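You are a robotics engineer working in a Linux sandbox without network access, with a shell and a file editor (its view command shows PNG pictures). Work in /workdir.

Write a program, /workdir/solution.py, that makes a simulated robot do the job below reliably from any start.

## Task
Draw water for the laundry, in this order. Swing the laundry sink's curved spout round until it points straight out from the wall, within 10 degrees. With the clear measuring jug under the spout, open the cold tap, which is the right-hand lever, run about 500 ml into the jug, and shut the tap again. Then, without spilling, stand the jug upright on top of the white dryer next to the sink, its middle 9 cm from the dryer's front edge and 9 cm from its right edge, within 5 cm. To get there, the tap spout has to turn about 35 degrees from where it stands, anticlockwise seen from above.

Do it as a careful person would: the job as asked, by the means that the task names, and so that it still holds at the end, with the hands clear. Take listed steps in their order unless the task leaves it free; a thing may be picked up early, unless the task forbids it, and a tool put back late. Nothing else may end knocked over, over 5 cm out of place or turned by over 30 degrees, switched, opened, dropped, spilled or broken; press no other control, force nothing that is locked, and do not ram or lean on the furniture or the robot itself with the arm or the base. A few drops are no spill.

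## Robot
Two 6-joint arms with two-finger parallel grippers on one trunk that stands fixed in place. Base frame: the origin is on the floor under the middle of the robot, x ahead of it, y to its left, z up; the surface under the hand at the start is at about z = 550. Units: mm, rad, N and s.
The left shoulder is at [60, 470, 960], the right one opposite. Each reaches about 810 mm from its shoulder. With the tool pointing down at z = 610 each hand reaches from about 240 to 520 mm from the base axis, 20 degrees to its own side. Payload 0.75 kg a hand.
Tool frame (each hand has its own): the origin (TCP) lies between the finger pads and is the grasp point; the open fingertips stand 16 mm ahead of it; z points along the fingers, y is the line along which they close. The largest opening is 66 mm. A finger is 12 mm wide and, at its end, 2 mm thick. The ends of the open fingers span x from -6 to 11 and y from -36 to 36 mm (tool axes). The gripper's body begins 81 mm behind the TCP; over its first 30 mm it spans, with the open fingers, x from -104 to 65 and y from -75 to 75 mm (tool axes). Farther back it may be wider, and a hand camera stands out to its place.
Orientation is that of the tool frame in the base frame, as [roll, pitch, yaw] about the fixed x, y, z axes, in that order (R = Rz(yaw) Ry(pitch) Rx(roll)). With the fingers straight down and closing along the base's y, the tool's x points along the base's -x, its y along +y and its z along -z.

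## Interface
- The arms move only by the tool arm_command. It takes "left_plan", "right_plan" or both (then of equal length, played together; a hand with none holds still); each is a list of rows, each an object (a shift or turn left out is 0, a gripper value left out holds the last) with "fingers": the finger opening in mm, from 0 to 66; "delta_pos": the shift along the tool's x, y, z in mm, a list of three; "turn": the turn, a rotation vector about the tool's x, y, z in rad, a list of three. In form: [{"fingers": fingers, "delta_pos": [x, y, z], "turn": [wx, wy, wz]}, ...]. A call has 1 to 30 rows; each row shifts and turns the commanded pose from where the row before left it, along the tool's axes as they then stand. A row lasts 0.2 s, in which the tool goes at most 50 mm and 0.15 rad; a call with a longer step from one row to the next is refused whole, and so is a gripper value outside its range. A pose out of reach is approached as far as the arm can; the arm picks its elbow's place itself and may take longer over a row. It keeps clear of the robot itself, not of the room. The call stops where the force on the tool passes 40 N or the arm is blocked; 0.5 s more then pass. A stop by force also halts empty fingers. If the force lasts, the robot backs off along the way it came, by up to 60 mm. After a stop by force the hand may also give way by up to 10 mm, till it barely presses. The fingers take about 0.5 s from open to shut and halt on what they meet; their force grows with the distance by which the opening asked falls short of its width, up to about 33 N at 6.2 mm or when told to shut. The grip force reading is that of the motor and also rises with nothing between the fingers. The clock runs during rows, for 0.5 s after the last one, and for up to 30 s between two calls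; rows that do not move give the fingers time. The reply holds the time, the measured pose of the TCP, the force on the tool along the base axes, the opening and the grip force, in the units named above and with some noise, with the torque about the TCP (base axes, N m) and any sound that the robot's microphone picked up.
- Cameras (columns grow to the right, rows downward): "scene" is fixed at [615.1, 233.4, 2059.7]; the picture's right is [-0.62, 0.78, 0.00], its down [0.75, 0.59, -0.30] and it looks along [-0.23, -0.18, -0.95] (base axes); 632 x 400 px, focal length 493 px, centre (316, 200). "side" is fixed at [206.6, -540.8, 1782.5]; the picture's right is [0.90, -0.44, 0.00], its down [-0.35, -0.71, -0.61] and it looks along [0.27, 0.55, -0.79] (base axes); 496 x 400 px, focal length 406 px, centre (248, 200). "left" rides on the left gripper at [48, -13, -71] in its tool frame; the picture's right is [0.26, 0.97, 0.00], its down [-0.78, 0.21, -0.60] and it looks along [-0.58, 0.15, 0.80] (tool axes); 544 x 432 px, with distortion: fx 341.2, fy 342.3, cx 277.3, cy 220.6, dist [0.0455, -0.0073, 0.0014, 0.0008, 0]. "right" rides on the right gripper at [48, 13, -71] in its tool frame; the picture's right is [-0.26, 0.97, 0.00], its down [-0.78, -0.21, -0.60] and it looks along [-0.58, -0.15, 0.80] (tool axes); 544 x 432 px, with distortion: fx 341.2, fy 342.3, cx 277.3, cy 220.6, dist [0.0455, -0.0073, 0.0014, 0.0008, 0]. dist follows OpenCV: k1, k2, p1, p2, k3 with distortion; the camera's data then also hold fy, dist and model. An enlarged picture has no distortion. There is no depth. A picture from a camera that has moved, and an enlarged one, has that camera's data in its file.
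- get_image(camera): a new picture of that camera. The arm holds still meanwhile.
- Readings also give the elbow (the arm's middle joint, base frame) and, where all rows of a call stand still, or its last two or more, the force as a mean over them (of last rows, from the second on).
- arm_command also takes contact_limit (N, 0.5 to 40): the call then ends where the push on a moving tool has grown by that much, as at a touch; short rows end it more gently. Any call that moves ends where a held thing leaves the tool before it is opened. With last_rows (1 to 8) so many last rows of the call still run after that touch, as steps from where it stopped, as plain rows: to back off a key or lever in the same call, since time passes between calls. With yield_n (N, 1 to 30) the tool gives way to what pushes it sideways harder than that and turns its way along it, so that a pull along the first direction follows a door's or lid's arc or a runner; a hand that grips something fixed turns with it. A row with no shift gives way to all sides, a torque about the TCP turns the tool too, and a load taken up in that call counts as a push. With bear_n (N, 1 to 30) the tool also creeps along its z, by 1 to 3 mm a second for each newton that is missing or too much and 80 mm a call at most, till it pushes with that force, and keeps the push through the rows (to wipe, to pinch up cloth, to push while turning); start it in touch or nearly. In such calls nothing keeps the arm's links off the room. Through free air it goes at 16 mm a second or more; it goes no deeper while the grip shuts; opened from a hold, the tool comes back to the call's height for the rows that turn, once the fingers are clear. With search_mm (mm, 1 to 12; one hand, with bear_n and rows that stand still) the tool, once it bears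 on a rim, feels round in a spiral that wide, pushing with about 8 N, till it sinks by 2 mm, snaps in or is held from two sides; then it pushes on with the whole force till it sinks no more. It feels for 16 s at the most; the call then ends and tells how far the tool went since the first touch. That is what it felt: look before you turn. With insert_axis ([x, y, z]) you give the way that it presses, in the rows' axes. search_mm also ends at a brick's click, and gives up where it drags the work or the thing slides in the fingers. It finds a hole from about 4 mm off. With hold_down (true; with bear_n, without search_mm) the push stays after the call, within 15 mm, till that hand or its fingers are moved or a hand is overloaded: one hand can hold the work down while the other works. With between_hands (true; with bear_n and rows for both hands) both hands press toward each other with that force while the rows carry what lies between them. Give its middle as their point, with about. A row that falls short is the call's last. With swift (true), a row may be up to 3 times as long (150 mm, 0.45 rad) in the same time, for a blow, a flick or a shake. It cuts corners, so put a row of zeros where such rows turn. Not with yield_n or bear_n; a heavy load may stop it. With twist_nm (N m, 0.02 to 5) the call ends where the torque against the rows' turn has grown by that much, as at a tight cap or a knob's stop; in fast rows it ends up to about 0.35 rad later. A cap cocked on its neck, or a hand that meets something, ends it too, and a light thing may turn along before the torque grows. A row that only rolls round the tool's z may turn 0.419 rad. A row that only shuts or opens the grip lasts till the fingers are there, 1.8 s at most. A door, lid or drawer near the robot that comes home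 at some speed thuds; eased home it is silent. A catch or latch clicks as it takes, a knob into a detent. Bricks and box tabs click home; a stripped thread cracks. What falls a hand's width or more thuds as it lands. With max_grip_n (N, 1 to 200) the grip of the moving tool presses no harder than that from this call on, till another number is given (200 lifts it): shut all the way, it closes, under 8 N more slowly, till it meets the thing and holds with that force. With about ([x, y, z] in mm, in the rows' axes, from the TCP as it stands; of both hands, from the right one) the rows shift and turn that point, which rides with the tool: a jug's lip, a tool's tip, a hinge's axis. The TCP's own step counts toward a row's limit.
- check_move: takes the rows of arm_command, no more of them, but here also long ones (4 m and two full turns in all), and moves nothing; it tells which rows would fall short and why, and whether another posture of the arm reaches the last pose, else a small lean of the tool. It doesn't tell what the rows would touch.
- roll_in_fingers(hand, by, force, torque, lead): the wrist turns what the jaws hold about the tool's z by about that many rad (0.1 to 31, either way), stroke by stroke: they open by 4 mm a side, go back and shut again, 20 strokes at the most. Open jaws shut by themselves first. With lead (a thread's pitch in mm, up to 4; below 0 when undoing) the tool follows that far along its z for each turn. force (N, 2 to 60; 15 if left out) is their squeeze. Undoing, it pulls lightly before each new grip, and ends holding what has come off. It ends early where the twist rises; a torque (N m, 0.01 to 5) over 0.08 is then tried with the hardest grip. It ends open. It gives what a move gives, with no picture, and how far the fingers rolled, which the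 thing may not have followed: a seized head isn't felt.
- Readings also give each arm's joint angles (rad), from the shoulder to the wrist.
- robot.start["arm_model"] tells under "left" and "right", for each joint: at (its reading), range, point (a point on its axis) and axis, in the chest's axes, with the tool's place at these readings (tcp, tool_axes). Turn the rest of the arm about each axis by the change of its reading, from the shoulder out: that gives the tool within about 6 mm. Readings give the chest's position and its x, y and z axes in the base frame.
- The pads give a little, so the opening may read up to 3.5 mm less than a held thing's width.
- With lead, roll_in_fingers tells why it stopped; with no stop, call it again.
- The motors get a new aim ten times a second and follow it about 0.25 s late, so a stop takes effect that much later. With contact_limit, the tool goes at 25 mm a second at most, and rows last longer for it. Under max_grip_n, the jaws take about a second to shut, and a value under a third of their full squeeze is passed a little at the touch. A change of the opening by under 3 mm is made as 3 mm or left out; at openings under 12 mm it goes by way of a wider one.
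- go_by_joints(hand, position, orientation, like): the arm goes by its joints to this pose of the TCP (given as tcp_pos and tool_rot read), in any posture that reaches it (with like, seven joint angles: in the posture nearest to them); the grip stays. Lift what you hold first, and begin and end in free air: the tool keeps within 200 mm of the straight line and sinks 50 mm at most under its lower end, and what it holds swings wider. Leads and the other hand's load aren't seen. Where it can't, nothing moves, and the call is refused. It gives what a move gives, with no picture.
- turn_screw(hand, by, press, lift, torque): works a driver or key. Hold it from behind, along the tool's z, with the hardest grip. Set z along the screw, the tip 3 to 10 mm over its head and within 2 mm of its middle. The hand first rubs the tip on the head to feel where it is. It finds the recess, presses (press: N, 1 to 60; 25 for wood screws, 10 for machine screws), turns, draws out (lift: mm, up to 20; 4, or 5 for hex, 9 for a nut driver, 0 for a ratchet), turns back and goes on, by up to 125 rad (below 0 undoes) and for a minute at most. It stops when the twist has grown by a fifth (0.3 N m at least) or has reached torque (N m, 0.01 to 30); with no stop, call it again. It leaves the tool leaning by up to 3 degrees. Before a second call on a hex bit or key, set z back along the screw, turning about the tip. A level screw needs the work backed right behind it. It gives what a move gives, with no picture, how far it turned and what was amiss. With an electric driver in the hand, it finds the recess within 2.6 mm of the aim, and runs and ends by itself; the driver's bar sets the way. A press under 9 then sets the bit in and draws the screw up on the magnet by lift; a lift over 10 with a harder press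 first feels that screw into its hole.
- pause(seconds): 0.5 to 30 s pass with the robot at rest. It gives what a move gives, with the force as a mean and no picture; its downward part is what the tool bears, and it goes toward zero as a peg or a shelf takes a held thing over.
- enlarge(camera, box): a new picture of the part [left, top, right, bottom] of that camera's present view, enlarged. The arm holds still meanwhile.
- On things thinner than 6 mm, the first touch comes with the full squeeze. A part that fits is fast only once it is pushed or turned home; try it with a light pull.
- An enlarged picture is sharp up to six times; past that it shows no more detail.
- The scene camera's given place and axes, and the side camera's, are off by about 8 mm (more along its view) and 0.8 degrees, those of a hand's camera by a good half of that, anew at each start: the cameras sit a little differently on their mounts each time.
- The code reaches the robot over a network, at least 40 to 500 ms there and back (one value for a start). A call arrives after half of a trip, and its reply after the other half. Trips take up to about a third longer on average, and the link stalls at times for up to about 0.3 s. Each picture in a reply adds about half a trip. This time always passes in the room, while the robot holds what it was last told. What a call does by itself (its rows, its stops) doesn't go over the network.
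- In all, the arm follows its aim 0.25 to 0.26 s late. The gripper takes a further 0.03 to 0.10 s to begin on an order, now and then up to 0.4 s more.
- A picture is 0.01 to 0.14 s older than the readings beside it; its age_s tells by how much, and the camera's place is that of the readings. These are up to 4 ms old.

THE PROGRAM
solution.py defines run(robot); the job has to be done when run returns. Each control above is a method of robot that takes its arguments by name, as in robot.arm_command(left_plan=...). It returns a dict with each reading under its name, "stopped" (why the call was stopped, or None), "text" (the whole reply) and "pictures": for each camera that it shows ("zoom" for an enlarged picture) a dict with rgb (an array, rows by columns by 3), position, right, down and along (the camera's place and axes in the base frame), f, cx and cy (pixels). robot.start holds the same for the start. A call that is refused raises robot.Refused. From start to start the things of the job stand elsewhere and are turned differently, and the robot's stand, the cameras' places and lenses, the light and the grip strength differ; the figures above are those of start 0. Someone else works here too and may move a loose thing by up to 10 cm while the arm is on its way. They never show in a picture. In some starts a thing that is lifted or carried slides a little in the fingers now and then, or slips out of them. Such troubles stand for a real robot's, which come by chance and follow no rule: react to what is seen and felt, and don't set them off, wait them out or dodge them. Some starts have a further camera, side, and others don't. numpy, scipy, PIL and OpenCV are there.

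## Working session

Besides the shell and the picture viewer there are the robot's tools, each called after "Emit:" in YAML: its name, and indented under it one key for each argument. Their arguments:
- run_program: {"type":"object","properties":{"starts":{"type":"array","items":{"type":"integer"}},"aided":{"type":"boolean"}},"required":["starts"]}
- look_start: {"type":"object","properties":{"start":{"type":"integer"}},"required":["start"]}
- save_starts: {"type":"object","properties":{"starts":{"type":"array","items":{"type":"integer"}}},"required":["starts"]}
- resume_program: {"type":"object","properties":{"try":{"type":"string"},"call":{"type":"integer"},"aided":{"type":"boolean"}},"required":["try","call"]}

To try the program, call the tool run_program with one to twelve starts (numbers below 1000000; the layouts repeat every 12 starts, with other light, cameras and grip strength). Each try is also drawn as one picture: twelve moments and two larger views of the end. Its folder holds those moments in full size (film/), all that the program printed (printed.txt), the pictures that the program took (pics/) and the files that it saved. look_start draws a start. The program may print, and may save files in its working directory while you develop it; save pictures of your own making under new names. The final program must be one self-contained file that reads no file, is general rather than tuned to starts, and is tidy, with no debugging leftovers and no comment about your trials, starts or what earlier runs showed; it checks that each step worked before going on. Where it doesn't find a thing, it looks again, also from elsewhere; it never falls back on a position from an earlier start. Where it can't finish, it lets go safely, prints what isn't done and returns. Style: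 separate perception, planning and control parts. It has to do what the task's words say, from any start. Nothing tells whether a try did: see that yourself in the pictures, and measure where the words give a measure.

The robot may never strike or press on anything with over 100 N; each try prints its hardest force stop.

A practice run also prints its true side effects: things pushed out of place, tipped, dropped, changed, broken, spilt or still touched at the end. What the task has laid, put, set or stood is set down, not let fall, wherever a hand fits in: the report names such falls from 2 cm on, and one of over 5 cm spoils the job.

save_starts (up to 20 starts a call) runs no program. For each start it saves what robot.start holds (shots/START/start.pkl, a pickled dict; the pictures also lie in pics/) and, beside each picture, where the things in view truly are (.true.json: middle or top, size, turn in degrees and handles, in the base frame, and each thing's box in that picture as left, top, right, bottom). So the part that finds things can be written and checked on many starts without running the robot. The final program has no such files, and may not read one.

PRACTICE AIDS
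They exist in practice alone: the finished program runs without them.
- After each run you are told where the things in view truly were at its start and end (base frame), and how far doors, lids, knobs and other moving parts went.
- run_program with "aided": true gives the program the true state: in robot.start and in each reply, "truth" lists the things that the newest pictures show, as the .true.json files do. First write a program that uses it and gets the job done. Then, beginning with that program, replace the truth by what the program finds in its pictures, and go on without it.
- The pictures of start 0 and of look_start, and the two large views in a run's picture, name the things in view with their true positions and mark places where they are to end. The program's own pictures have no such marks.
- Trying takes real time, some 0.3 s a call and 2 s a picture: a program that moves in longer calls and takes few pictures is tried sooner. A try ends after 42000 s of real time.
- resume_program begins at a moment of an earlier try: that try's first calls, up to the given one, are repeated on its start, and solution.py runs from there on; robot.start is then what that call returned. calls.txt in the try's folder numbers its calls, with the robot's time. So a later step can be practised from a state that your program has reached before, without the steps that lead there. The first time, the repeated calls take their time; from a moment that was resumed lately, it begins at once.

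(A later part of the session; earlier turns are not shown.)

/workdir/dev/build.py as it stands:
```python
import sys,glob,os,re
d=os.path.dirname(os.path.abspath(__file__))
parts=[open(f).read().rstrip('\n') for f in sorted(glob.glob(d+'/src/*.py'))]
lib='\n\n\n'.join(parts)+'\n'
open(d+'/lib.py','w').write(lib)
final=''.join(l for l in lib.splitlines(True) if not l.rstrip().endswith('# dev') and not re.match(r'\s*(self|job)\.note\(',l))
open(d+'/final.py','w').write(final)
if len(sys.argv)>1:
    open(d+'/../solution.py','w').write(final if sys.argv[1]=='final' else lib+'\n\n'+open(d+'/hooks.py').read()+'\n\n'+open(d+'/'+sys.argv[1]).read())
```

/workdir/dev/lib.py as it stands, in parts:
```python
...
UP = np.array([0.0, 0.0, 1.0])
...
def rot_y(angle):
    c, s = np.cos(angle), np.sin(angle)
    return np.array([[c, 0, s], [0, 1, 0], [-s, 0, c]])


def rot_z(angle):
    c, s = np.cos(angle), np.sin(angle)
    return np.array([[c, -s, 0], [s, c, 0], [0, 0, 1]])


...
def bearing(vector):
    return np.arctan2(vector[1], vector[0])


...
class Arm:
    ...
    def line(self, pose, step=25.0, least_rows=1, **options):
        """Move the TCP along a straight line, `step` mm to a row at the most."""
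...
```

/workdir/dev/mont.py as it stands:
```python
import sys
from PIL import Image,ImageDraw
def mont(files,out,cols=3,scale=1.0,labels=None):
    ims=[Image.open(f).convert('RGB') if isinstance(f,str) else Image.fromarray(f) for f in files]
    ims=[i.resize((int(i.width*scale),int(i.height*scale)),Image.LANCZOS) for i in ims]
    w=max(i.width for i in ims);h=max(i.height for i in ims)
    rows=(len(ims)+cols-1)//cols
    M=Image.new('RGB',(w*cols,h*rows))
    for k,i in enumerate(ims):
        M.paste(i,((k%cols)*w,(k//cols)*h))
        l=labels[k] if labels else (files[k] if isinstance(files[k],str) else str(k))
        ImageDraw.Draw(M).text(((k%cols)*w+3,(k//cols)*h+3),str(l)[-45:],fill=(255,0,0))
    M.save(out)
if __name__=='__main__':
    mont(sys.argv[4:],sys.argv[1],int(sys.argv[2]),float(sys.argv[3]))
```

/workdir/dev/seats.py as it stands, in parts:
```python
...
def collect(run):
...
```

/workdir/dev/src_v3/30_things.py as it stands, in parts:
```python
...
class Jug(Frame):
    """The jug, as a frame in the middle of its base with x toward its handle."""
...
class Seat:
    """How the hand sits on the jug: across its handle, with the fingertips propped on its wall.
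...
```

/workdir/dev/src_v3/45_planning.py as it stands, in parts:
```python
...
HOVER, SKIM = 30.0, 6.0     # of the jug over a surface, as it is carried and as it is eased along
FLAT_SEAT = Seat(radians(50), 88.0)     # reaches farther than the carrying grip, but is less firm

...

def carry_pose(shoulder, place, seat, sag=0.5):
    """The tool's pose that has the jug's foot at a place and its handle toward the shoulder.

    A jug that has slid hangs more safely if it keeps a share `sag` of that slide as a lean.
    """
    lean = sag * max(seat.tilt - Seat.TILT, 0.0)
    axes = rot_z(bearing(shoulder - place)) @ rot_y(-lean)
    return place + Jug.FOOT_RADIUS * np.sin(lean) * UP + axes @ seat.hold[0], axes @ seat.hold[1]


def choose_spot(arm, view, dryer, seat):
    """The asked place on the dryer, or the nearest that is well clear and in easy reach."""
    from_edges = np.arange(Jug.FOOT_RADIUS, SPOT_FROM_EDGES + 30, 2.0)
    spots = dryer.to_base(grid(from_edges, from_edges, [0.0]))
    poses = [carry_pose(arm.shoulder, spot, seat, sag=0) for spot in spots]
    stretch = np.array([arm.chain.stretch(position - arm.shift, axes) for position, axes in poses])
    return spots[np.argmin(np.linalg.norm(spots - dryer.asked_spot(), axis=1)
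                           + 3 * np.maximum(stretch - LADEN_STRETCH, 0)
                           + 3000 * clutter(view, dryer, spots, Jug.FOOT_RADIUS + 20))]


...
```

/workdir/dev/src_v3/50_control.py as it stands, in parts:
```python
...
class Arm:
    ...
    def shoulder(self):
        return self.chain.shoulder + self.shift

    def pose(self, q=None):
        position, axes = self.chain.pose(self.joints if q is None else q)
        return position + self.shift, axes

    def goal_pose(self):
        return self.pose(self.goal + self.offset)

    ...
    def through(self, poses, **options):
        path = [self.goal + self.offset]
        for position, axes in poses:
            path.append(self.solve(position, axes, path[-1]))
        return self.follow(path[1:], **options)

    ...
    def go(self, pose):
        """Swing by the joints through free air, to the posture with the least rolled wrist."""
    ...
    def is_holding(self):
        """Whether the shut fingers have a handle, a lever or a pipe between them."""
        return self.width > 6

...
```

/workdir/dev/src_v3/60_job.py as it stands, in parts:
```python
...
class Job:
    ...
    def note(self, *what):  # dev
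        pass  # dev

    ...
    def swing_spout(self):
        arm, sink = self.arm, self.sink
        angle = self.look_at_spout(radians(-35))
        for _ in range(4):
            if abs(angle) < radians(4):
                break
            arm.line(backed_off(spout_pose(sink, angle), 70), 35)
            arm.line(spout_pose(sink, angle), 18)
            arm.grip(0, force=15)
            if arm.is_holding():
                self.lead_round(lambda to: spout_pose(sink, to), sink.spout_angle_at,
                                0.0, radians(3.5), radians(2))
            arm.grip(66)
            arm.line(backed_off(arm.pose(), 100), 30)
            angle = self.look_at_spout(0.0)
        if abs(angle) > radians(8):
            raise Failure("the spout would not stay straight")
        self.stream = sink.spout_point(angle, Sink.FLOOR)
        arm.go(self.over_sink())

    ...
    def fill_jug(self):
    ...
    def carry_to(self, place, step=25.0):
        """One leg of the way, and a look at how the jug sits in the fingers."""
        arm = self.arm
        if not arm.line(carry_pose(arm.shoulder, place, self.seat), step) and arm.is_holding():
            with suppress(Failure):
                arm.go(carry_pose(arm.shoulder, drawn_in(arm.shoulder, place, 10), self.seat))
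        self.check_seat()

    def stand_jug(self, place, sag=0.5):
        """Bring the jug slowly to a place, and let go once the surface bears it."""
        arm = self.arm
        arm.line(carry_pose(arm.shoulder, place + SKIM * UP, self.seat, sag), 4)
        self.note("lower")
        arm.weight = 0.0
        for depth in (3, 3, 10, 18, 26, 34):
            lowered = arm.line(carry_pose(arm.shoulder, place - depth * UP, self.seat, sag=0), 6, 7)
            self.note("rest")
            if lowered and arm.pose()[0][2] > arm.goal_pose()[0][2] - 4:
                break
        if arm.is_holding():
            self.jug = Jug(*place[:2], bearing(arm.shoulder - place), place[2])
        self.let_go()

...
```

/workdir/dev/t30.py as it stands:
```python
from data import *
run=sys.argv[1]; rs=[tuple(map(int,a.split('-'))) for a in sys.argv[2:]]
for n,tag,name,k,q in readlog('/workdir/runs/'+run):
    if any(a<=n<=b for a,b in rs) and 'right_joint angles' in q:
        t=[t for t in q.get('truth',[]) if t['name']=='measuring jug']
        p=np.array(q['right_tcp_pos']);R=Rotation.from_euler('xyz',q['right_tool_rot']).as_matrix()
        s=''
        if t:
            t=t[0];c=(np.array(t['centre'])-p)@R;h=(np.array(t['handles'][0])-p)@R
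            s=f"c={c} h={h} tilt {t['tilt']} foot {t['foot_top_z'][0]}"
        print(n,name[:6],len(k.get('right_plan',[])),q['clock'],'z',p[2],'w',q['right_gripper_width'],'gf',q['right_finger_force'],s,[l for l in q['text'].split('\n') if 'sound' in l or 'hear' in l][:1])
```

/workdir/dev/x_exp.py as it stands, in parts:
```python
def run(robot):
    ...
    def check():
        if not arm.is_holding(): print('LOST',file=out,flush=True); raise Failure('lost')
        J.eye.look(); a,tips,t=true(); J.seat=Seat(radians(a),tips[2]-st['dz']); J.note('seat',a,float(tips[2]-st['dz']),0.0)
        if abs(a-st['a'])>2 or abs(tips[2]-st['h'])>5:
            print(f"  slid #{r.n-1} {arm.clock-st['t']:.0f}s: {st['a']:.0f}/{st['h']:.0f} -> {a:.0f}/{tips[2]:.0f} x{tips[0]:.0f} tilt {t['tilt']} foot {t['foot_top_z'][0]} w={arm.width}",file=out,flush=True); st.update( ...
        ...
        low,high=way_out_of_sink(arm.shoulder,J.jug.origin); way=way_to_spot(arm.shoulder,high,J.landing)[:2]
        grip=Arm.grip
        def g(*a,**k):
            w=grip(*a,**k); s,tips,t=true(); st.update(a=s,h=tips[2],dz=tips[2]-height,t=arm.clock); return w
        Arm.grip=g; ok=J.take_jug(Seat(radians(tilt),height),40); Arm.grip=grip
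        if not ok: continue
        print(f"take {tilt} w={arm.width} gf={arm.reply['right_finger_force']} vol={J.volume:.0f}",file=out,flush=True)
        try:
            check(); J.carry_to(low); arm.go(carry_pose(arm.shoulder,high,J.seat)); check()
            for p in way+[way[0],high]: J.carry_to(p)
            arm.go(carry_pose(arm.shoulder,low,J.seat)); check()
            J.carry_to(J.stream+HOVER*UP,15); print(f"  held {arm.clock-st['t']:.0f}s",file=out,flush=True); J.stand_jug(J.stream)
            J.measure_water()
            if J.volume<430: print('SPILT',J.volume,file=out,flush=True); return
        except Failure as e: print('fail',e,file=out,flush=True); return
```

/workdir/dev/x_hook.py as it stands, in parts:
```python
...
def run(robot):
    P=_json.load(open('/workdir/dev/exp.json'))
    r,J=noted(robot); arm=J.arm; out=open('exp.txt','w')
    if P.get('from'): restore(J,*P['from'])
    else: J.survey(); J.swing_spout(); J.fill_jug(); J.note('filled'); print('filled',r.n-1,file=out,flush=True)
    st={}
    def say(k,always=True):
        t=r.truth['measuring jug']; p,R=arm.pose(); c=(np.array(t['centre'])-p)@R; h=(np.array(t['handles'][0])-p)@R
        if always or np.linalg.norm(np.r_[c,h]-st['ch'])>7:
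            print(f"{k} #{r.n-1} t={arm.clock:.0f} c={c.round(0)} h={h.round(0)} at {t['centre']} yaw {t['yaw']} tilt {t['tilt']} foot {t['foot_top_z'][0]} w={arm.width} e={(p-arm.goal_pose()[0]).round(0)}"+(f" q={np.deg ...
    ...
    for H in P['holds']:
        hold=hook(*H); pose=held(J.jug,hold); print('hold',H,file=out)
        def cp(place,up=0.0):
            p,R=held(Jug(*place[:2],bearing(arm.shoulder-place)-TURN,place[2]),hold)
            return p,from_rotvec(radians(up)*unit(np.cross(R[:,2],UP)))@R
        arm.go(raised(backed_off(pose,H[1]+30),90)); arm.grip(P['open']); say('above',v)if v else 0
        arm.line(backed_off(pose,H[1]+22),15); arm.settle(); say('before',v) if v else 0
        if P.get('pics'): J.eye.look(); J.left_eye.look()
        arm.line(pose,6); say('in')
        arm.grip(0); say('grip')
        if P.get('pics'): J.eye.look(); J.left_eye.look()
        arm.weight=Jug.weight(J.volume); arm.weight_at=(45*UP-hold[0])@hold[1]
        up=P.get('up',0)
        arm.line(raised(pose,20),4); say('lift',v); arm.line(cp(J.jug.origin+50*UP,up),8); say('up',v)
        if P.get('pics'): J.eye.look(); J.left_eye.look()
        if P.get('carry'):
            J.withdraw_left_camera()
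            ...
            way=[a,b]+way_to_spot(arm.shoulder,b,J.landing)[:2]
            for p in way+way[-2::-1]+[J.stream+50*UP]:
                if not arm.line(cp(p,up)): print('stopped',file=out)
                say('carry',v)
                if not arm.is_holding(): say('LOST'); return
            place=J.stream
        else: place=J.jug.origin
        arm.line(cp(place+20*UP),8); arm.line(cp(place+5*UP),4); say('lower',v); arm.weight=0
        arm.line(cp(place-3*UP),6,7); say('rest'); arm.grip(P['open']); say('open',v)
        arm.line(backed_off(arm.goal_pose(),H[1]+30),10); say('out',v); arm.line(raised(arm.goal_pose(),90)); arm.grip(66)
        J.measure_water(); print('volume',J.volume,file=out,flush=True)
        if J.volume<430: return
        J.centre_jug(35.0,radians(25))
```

```bash
cd /workdir; cat runs/035*/exp.txt; ls runs/035*/pics | grep png | tail -14
```

```text
filled 111
hold [55, 25, 99, 0, 0]
above #113 t=132 c=[ 97. -79. 106.] h=[ 91.   1. 101.] at [592.0, -305.0, 622.0] yaw 131.0 tilt 0 foot 550.0 w=20.4 e=[-2. -1. -4.] q=[ 17.  39. 121. -38. -38.  14.]
before #114 t=134 c=[ 28. -78.  45.] h=[20.  2. 41.] at [592.0, -305.0, 622.0] yaw 131.0 tilt 0 foot 550.0 w=20.4 e=[ 0.  0. -1.] q=[ 17.  56. 112. -32. -45.   7.]
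in #117 t=137 c=[ 29. -78.   5.] h=[20.  2.  2.] at [599.0, -302.0, 622.0] yaw 131.0 tilt 0 foot 550.0 w=20.4 e=[ 3. -0.  3.] q=[ 20.  62. 100. -31. -41.   9.]
grip #118 t=138 c=[ 29. -80.   5.] h=[21.  1.  2.] at [601.0, -302.0, 622.0] yaw 131.0 tilt 0 foot 550.0 w=9.0 e=[3. 1. 3.] q=[ 20.  62. 100. -32. -40.   9.]
lift #121 t=141 c=[ 32. -79.  11.] h=[21.  1.  2.] at [595.0, -301.0, 628.0] yaw 132.0 tilt 5 foot 547.0 w=9.0 e=[-3. -0. -4.] q=[ 20.  59. 103. -33. -39.  11.]
up #122 t=143 c=[ 36. -77.  10.] h=[21.  1.  2.] at [590.0, -305.0, 653.0] yaw 137.0 tilt 7 foot 569.0 w=9.3 e=[-3. -1. -6.] q=[ 16.  54. 107. -46. -40.  17.]
lower #126 t=147 c=[ 34. -78.   8.] h=[20.  2.  2.] at [600.0, -303.0, 626.0] yaw 138.0 tilt 4 foot 548.0 w=9.0 e=[4. 1. 7.] q=[ 16.  61. 101. -45. -43.  12.]
rest #127 t=149 c=[ 29. -78.   4.] h=[21.  1.  1.] at [599.0, -302.0, 623.0] yaw 137.0 tilt 0 foot 550.0 w=9.0 e=[4. 2. 6.] q=[ 16.  63. 100. -44. -43.  12.]
open #128 t=151 c=[ 31. -78.   4.] h=[21.  3.  2.] at [599.0, -302.0, 622.0] yaw 137.0 tilt 0 foot 550.0 w=19.8 e=[4. 2. 6.] q=[ 16.  63. 100. -44. -43.  12.]
out #129 t=153 c=[ 19. -82.  58.] h=[11. -2. 55.] at [599.0, -302.0, 622.0] yaw 137.0 tilt 0 foot 550.0 w=19.8 e=[-1.  1. -2.] q=[ 12.  56. 113. -45. -46.  10.]
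volume 505.31914893617017
159_zoom.png
160_zoom.png
161_right.png
162_zoom.png
163_zoom.png
164_zoom.png
165_zoom.png
166_zoom.png
167_right.png
168_zoom.png
169_zoom.png
170_right.png
172_zoom.png
173_zoom.png
```

```bash
cd /workdir/runs/035_start106; ls pics | grep -E '(right|left).png' | tail -10; python3 ../../dev/mont.py ../../dev/m.png 3 0.75 $(ls pics/*_right.png | tail -5 | head -3) $(ls pics/*_left.png | tail -3)
```

```text
136_right.png
137_left.png
140_right.png
141_left.png
145_right.png
146_left.png
158_right.png
161_right.png
167_right.png
170_right.png
```

View /workdir/dev/m.png

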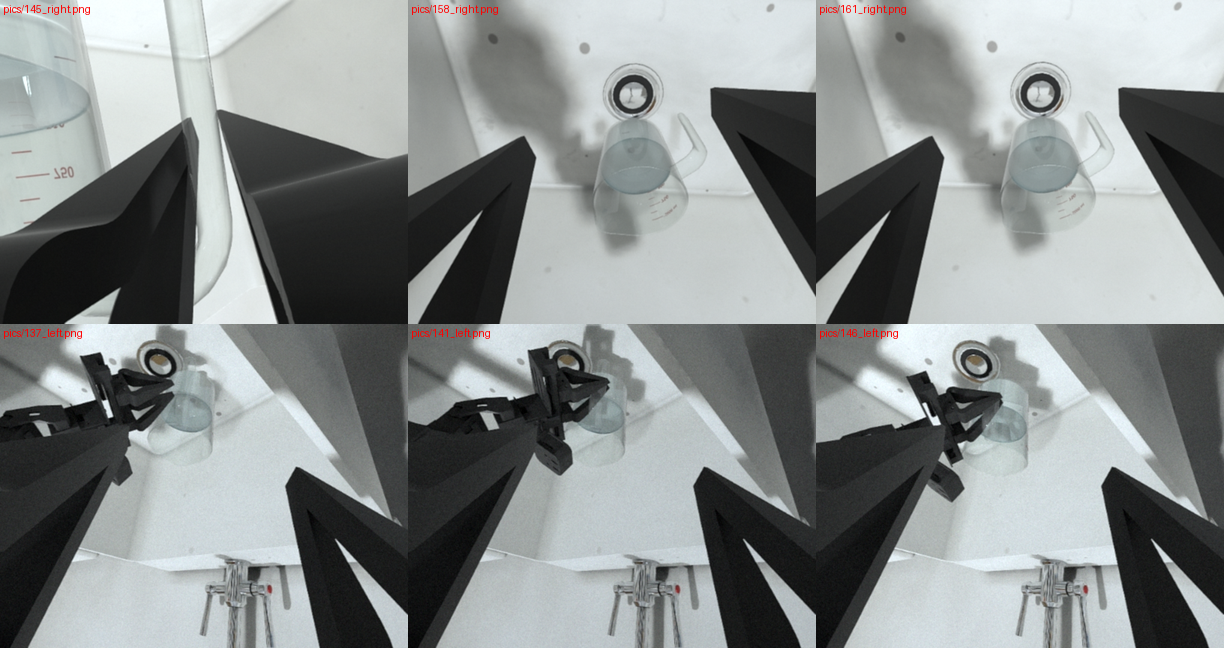

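```bash
cd /workdir; python3 - <<'E'
import json
json.dump({"holds":[[55,25,99,0,0]]*8,"open":20,"verbose":False,"carry":1,"up":0},open('dev/exp.json','w'))
s=open('dev/x_hook.py').read()
s=s.replace("arm.line(pose,6); say('in')","arm.line(pose,6); say('in',v) if v else 0").replace("say('rest');","say('rest',v);").replace("say('out',v); ","say('out',v) if v else 0; ")
open('dev/x_hook.py','w').write(s)
E
python3 dev/build.py x_hook.py
```

```text
(no output)
```

Emit:
run_program:
  starts: [106]
  aided: true

```text
start 106: the program ran to its end; ended at 172 s after 137 calls; force stops 1, the hardest at 40 N; side effects: measuring jug tipped; measuring jug was dropped, not set down; picture: runs/036_start106/film.png
truly, at the start (base frame, mm): tap spout middle [733.0, -275.0, 1130.0], turned to -35.0 degrees (shut 0.0, open 60.0); measuring jug middle [593.0, -353.0, 622.0], turned -90.0 degrees; tumble dryer top top [535.0, 360.0, 850.0], turned -90.0 degrees; hand towel middle [552.0, 498.0, 861.0], its own corners [[401.0, 600.0, 853.0], [399.0, 593.0, 859.0], [396.0, 585.0, 864.0], [415.0, 599.0, 870.0]], 26% lying open; tumble dryer water tank middle [318.0, 548.0, 768.0], slid to 0.0 (shut 0.0, open 200.0); tumble dryer program dial middle [236.0, 365.0, 776.0], turned to 0.0 degrees (shut 0.0, open 315.0)
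truly, at the end (base frame, mm): tap spout middle [719.0, -321.0, 1130.0], turned to 0.3 degrees (shut 0.0, open 60.0); measuring jug middle [430.0, -186.0, 615.0], turned 167.0 degrees; tumble dryer top top [535.0, 360.0, 850.0], turned -90.0 degrees; hot tap middle [797.0, -256.0, 931.0], turned to 0.0 degrees (shut 0.0, open 85.0); cold tap middle [797.0, -384.0, 931.0], turned to -0.0 degrees (shut 0.0, open 85.0); hand towel middle [552.0, 498.0, 861.0], its own corners [[401.0, 600.0, 853.0], [399.0, 593.0, 859.0], [396.0, 585.0, 864.0], [415.0, 599.0, 870.0]], 26% lying open; tumble dryer water tank middle [318.0, 548.0, 768.0], slid to 0.0 (shut 0.0, open 200.0); tumble dryer program dial middle [236.0, 365.0, 776.0], turned to 0.0 degrees (shut 0.0, open 315.0)
truly, parts that move: tap spout turns from 0 (shut) to 60 (open) degrees: -35 at the start, -36 to 0.3 on the way, 0.3 at the end; tumble dryer water tank slides from 0 (shut) to 200 (open) mm: 0 at the start, 0 to 0 on the way, 0 at the end; tumble dryer program dial turns from 0 (shut) to 315 (open) degrees: 0 at the start, 0 to 0 on the way, 0 at the end; tumble dryer start button slides from 0 (shut) to 2 (open) mm: -0 at the start, -0 to -0 on the way, -0 at the end; hot tap turns from 0 (shut) to 85 (open) degrees: 0 at the start, 0 to 0 on the way, 0 at the end; cold tap turns from 0 (shut) to 85 (open) degrees: 0 at the start, 0 to 27.5 on the way, -0 at the end
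STOP 105 lever stopped in row 7 (right hand): the force on the tool passed its limit at 40 N (the readings are from after the stop); the commanded pose is now the measured one
STOP 137 filled stopped in row 8 (right hand): the held thing left the tool; the commanded pose is now the measured one
```

```bash
cd /workdir; grep -v '^hold' runs/036*/exp.txt | sed 's/  */ /g; s/\.0//g; s/\. / /g'
```

```text
filled 120
grip #127 t=150 c=[ 29 -80 4.] h=[21 1 1.] at [601, -302, 622] yaw 130 tilt 0 foot 550 w=8.7 e=[4 0 3.]
lift #128 t=152 c=[ 35 -78 7.] h=[23 1 2.] at [593, -302, 629] yaw 130 tilt 6 foot 545 w=9 e=[-2 -0 -3.]
carry #132 t=160 c=[ 53 -65 47.] h=[38 1 4.] at [560, -296, 845] yaw 163 tilt 39 foot 725 w=15.9 e=[ 1 -1 1.]
carry #134 t=164 c=[ 51 -63 49.] h=[33 3 6.] at [408, -125, 964] yaw -172 tilt 42 foot 842 w=16.2 e=[-1 -2 4.]
stopped
carry #137 t=172 c=[299 52 298.] h=[256 75 233.] at [446, -171, 628] yaw -179 tilt 83 foot 515 w=0 e=[0 0 0.]
LOST #137 t=172 c=[299 52 298.] h=[256 75 233.] at [446, -171, 628] yaw -179 tilt 83 foot 515 w=0 e=[0 0 0.]
```

```bash
cd /workdir; python3 - <<'E'
def sub(f,a,b):
    s=open(f).read(); assert s.count(a)==1,(f,a,s.count(a)); open(f,'w').write(s.replace(a,b))
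T='dev/src/30_things.py'; P='dev/src/45_planning.py'; C='dev/src/50_control.py'; J='dev/src/60_job.py'
s=open(P).read(); a=s.index('def carry_pose'); b=s.index('def choose_spot')
s=s[:a]+'''def carry_pose(shoulder, place, seat, sag=1.0):
    """The tool's pose that has the jug's foot at a place and its handle toward the shoulder.

    A jug that has swung far in the fingers cannot be righted in the air: it keeps a lean, which
    `sag` takes down to nothing once its foot is on a surface.
    """
    lean = sag * max(seat.tilt - CARRY_TILT, 0.0)
    position, hand_axes = Seat(min(seat.tilt, lean + MOST_TILT), seat.height).hold
    axes = rot_z(bearing(shoulder - place)) @ rot_y(-lean)
    return place + Jug.FOOT_RADIUS * np.sin(lean) * UP + axes @ position, axes @ hand_axes


'''+s[b:]
s=s.replace('FLAT_SEAT = Seat(','CARRY_TILT, MOST_TILT = radians(42), radians(65)        # of the hand that holds the jug\nFLAT_SEAT = Seat(')
open(P,'w').write(s)
s=open(J).read(); a=s.index('    def stand_jug'); b=s.index('        if arm.is_holding():\n            self.jug = Jug(')
s=s[:a]+'''    def stand_jug(self, place, sag=1.0):
        """Bring the jug slowly to a place, right it, and let go once the surface bears it."""
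        arm = self.arm
        arm.line(carry_pose(arm.shoulder, place + SKIM * UP, self.seat, sag), 4)
        self.note("lower")
        arm.weight = 0.0
        arm.through([carry_pose(arm.shoulder, place + depth * UP, self.seat, sag * share)
                     for depth, share in np.linspace([0, 1], [-3, 0], 12)])
        for depth in (3, 10, 18, 26, 34):
            lowered = arm.line(carry_pose(arm.shoulder, place - depth * UP, self.seat, 0), 6, 3)
            self.note("rest")
            if lowered and arm.pose()[0][2] > arm.goal_pose()[0][2] - 4:
                break
'''+s[b:]
open(J,'w').write(s)
sub('dev/x_exp.py',"J.seat=Seat(radians(a),tips[2]-st['dz']);","J.seat=Seat(radians(a),min(tips[2]-st['dz'],132));")
sub('dev/x_exp.py',"check(); J.carry_to(low); arm.go(carry_pose(arm.shoulder,high,J.seat)); check()\n            for p in way+[way[0],high]: J.carry_to(p)\n            arm.go(carry_pose(arm.shoulder,low,J.seat)); check()",
"check(); J.carry_to(low)\n            if arm.width<16:\n                arm.go(carry_pose(arm.shoulder,high,J.seat)); check()\n                for p in way+[high]: J.carry_to(p)\n                arm.go(carry_pose(arm.shoulder,low,J.seat)); check()")
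sub('dev/x_exp.py',"            if J.volume<430: print('SPILT',J.volume,file=out,flush=True); return","            if J.volume<460: print('LOST WATER',J.volume,file=out,flush=True); J.fill_jug()")
E
echo '[[34,61],[34,61],[34,61],[34,61],[34,61],[34,61],[34,61],[34,61]]' > dev/exp.json; python3 dev/build.py x_exp.py
```

```text
(no output)
```

Emit:
run_program:
  starts: [106,13]
  aided: true

```text
start 106: the program ran to its end; ended at 191 s after 155 calls; force stops 2, the hardest at 40 N; side effects: measuring jug tipped; picture: runs/037_start106/film.png
truly, at the start (base frame, mm): tap spout middle [733.0, -275.0, 1130.0], turned to -35.0 degrees (shut 0.0, open 60.0); measuring jug middle [593.0, -353.0, 622.0], turned -90.0 degrees; tumble dryer top top [535.0, 360.0, 850.0], turned -90.0 degrees; hand towel middle [552.0, 498.0, 861.0], its own corners [[401.0, 600.0, 853.0], [399.0, 593.0, 859.0], [396.0, 585.0, 864.0], [415.0, 599.0, 870.0]], 26% lying open; tumble dryer water tank middle [318.0, 548.0, 768.0], slid to 0.0 (shut 0.0, open 200.0); tumble dryer program dial middle [236.0, 365.0, 776.0], turned to 0.0 degrees (shut 0.0, open 315.0)
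truly, at the end (base frame, mm): tap spout middle [719.0, -320.0, 1130.0], turned to 0.1 degrees (shut 0.0, open 60.0); measuring jug middle [551.0, -453.0, 598.0], turned -82.0 degrees; tumble dryer top top [535.0, 360.0, 850.0], turned -90.0 degrees; hand towel middle [552.0, 198.0, 861.0], its own corners [[401.0, 300.0, 853.0], [399.0, 293.0, 859.0], [396.0, 285.0, 864.0], [415.0, 299.0, 870.0]], 26% lying open; plug middle [794.0, -74.0, 873.0], turned -90.0 degrees; cold tap middle [797.0, -384.0, 931.0], turned to -0.0 degrees (shut 0.0, open 85.0); hot tap middle [797.0, -256.0, 931.0], turned to 0.0 degrees (shut 0.0, open 85.0)
truly, parts that move: tap spout turns from 0 (shut) to 60 (open) degrees: -35 at the start, -35.7 to 0.1 on the way, 0.1 at the end; tumble dryer water tank slides from 0 (shut) to 200 (open) mm: 0 at the start, 0 to 0 on the way, 0 at the end; tumble dryer program dial turns from 0 (shut) to 315 (open) degrees: 0 at the start, 0 to 0 on the way, 0 at the end; tumble dryer start button slides from 0 (shut) to 2 (open) mm: -0 at the start, -0 to -0 on the way, -0 at the end; hot tap turns from 0 (shut) to 85 (open) degrees: 0 at the start, 0 to 0 on the way, 0 at the end; cold tap turns from 0 (shut) to 85 (open) degrees: 0 at the start, 0 to 26 on the way, -0 at the end
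STOP 104 lever stopped in row 7 (right hand): the force on the tool passed its limit at 40 N (the readings are from after the stop); the commanded pose is now the measured one
STOP 130 seat stopped in row 5 (right hand): the force on the tool passed its limit at 40 N (the readings are from after the stop); the commanded pose is now the measured one
STOP 136 lower stopped in row 12 (right hand): the held thing left the tool; the commanded pose is now the measured one

start 13: the program ran to its end; ended at 526 s after 448 calls; force stops 5, the hardest at 40 N; side effects: measuring jug tipped; measuring jug is still touched; picture: runs/037_start13/film.png
truly, at the start (base frame, mm): tap spout middle [733.0, -175.0, 1130.0], turned to -35.0 degrees (shut 0.0, open 60.0); measuring jug middle [596.0, -230.0, 622.0], turned 1.0 degrees; tumble dryer top top [535.0, 460.0, 850.0], turned -90.0 degrees; tumble dryer program dial middle [236.0, 465.0, 776.0], turned to 0.0 degrees (shut 0.0, open 315.0); lint roller middle [614.0, 320.0, 1446.0], turned -96.0 degrees; hand towel middle [552.0, 598.0, 861.0], its own corners [[401.0, 700.0, 853.0], [399.0, 693.0, 859.0], [397.0, 685.0, 864.0], [415.0, 699.0, 870.0]], 26% lying open
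truly, at the end (base frame, mm): tap spout middle [719.0, -222.0, 1130.0], turned to 1.7 degrees (shut 0.0, open 60.0); measuring jug middle [626.0, -208.0, 664.0], turned -120.0 degrees; tumble dryer top top [535.0, 460.0, 850.0], turned -90.0 degrees; hot tap middle [797.0, -156.0, 931.0], turned to 0.0 degrees (shut 0.0, open 85.0); cold tap middle [797.0, -284.0, 931.0], turned to -0.0 degrees (shut 0.0, open 85.0); plug middle [815.0, 0.0, 873.0], turned -90.0 degrees; tumble dryer program dial middle [236.0, 465.0, 776.0], turned to 0.0 degrees (shut 0.0, open 315.0); hand towel middle [552.0, 598.0, 861.0], its own corners [[401.0, 700.0, 853.0], [399.0, 693.0, 859.0], [397.0, 685.0, 864.0], [415.0, 699.0, 870.0]], 26% lying open; lint roller middle [614.0, 320.0, 1446.0], turned -96.0 degrees
truly, parts that move: tap spout turns from 0 (shut) to 60 (open) degrees: -35 at the start, -35 to 1.7 on the way, 1.7 at the end; tumble dryer program dial turns from 0 (shut) to 315 (open) degrees: 0 at the start, 0 to 0 on the way, 0 at the end; hot tap turns from 0 (shut) to 85 (open) degrees: 0 at the start, 0 to 0 on the way, 0 at the end; cold tap turns from 0 (shut) to 85 (open) degrees: 0 at the start, 0 to 28.8 on the way, -0 at the end; tumble dryer power button slides from 0 (shut) to 2 (open) mm: -0 at the start, -0 to -0 on the way, -0 at the end
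STOP 121 pressed stopped in row 2 (right hand): the force on the tool passed its limit at 40 N (the readings are from after the stop); the commanded pose is now the measured one
STOP 196 seat stopped in row 4 (right hand): the force on the tool passed its limit at 40 N (the readings are from after the stop); the commanded pose is now the measured one
STOP 248 seat stopped in row 4 (right hand): the force on the tool passed its limit at 40 N (the readings are from after the stop); the commanded pose is now the measured one
STOP 299 seat stopped in row 4 (right hand): the force on the tool passed its limit at 40 N (the readings are from after the stop); the commanded pose is now the measured one
STOP 350 seat stopped in row 4 (right hand): the force on the tool passed its limit at 40 N (the readings are from after the stop); the commanded pose is now the measured one
```

```bash
cd /workdir; cat runs/037*/exp.txt | grep -v held
```

```text
take 34 w=12.9 gf=25.3 vol=510
  slid #132 11s: 34/61 -> 82/133 x63 tilt 48 foot 595.0 w=20.4
  slid #134 15s: 82/133 -> 110/134 x72 tilt 68 foot 562.0 w=19.5
fail the jug was not found standing in the sink
take 34 w=15.7 gf=0.1 vol=505
  slid #146 6s: 34/62 -> 34/102 x61 tilt 0 foot 550.0 w=15.7
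take 34 w=13.0 gf=30.8 vol=505
  slid #189 9s: 34/60 -> 37/62 x57 tilt 3 foot 716.0 w=13.4
  slid #195 16s: 37/62 -> 41/68 x62 tilt 4 foot 904.0 w=13.8
  slid #200 22s: 41/68 -> 43/69 x58 tilt 2 foot 719.0 w=13.9
take 34 w=13.0 gf=31.4 vol=501
  slid #247 16s: 34/61 -> 40/66 x62 tilt 5 foot 900.0 w=13.6
take 34 w=13.0 gf=31.2 vol=505
  slid #301 20s: 34/60 -> 38/63 x59 tilt 4 foot 920.0 w=13.4
take 34 w=12.8 gf=31.4 vol=501
  slid #345 11s: 34/61 -> 36/62 x59 tilt 1 foot 929.0 w=13.1
take 34 w=13.0 gf=31.2 vol=505
  slid #395 9s: 35/63 -> 38/66 x59 tilt 4 foot 712.0 w=13.6
take 34 w=13.0 gf=31.0 vol=501
  slid #446 9s: 34/62 -> 96/110 x87 tilt 61 foot 593.0 w=20.6
  slid #448 14s: 96/110 -> 122/114 x86 tilt 79 foot 558.0 w=20.5
fail the right arm cannot reach [ 677. -200.  702.]
```

```bash
cd /workdir/dev; cat > t29.py <<'E'
from seats import *
ims=[];labs=[]
for run,ns in (('037_start13',(446,448)),('037_start106',(132,134)),('034_start106',(228,230))):
    for c in collect(run):
        if c['n'] in ns:
            ims.append(c['file']);labs.append(f"{run[4:]} {c['n']} true {c['true']} w {c['width']}")
ims+=[sorted(glob.glob(f'../runs/{r}/film/*.png'))[-1] for r in('037_start13','034_start106')];labs+=['end13','end106']
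mont(ims[:6],'m.png',3,0.8,labs); mont(ims[6:],'m_side.png',2,0.9,labs[6:])
E
python3 t29.py; python3 t30.py 037_start13 442-449; python3 t30.py 037_start106 126-138
```

```text
442 go_by_ 0 515.9 z 618.1 w 13.0 gf 30.9 c=[-43.9  12.4  23.3] h=[ 19.8   7.9 -26.4] tilt 0 foot 550.0 []
443 arm_co 11 518.8 z 653.5 w 13.0 gf 31.0 c=[-44.5  11.   23.6] h=[ 19.3   7.2 -25.4] tilt 1 foot 584.0 []
445 arm_co 9 521.5 z 796.9 w 20.6 gf 31.3 c=[43.1 12.3 79.5] h=[29.9  6.4  0.6] tilt 61 foot 592.0 []
447 arm_co 18 526.1 z 747.4 w 20.5 gf 31.3 c=[71.1 17.7 50.5] h=[ 24.8   8.2 -15.7] tilt 79 foot 557.0 []
126 go_by_ 0 146.3 z 623.8 w 12.9 gf 24.8 c=[-39.3 -15.2  29.3] h=[ 22.2 -11.  -22.5] tilt 0 foot 550.0 []
127 go_by_ 0 148.3 z 623.8 w 12.9 gf 25.0 c=[-39.7 -15.7  29.6] h=[ 22.5 -11.1 -22.7] tilt 0 foot 550.0 []
128 arm_co 11 151.3 z 660.8 w 12.9 gf 25.3 c=[-40.3 -16.   29.2] h=[ 21.7 -11.4 -21.9] tilt 1 foot 586.0 []
130 arm_co 8 153.3 z 717.9 w 20.1 gf 0.4 c=[ 21.9 -14.7  76.9] h=[50.6 -5.9  1.7] tilt 28 foot 539.0 []
131 go_by_ 0 155.3 z 798.5 w 20.4 gf 7.7 c=[48.8 -7.  77.7] h=[51.4 -6.5 -3.1] tilt 48 foot 595.0 []
133 arm_co 15 159.4 z 765.5 w 19.5 gf 5.6 c=[75.7  4.9 48.8] h=[ 36.6  -5.1 -21.1] tilt 72 foot 567.0 []
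135 arm_co 19 164.3 z 728.3 w 19.2 gf 4.2 c=[84.   9.   8.3] h=[ 16.3  -5.1 -33. ] tilt 101 foot 559.0 []
136 arm_co 12 168.0 z 688.2 w 18.3 gf 0.1 c=[63.9  0.9 16.7] h=[ -5.5 -15.6 -21.3] tilt 82 foot 516.0 []
137 arm_co 3 169.3 z 688.4 w 18.3 gf 0.3 c=[64.2 -1.5 16.5] h=[ -5.5 -16.  -21.3] tilt 82 foot 517.0 []
138 arm_co 2 170.9 z 688.4 w 65.7 gf 0.2 c=[ 65.  -13.4  17.3] h=[ -2.1 -38.9 -18.9] tilt 83 foot 512.0 []
```

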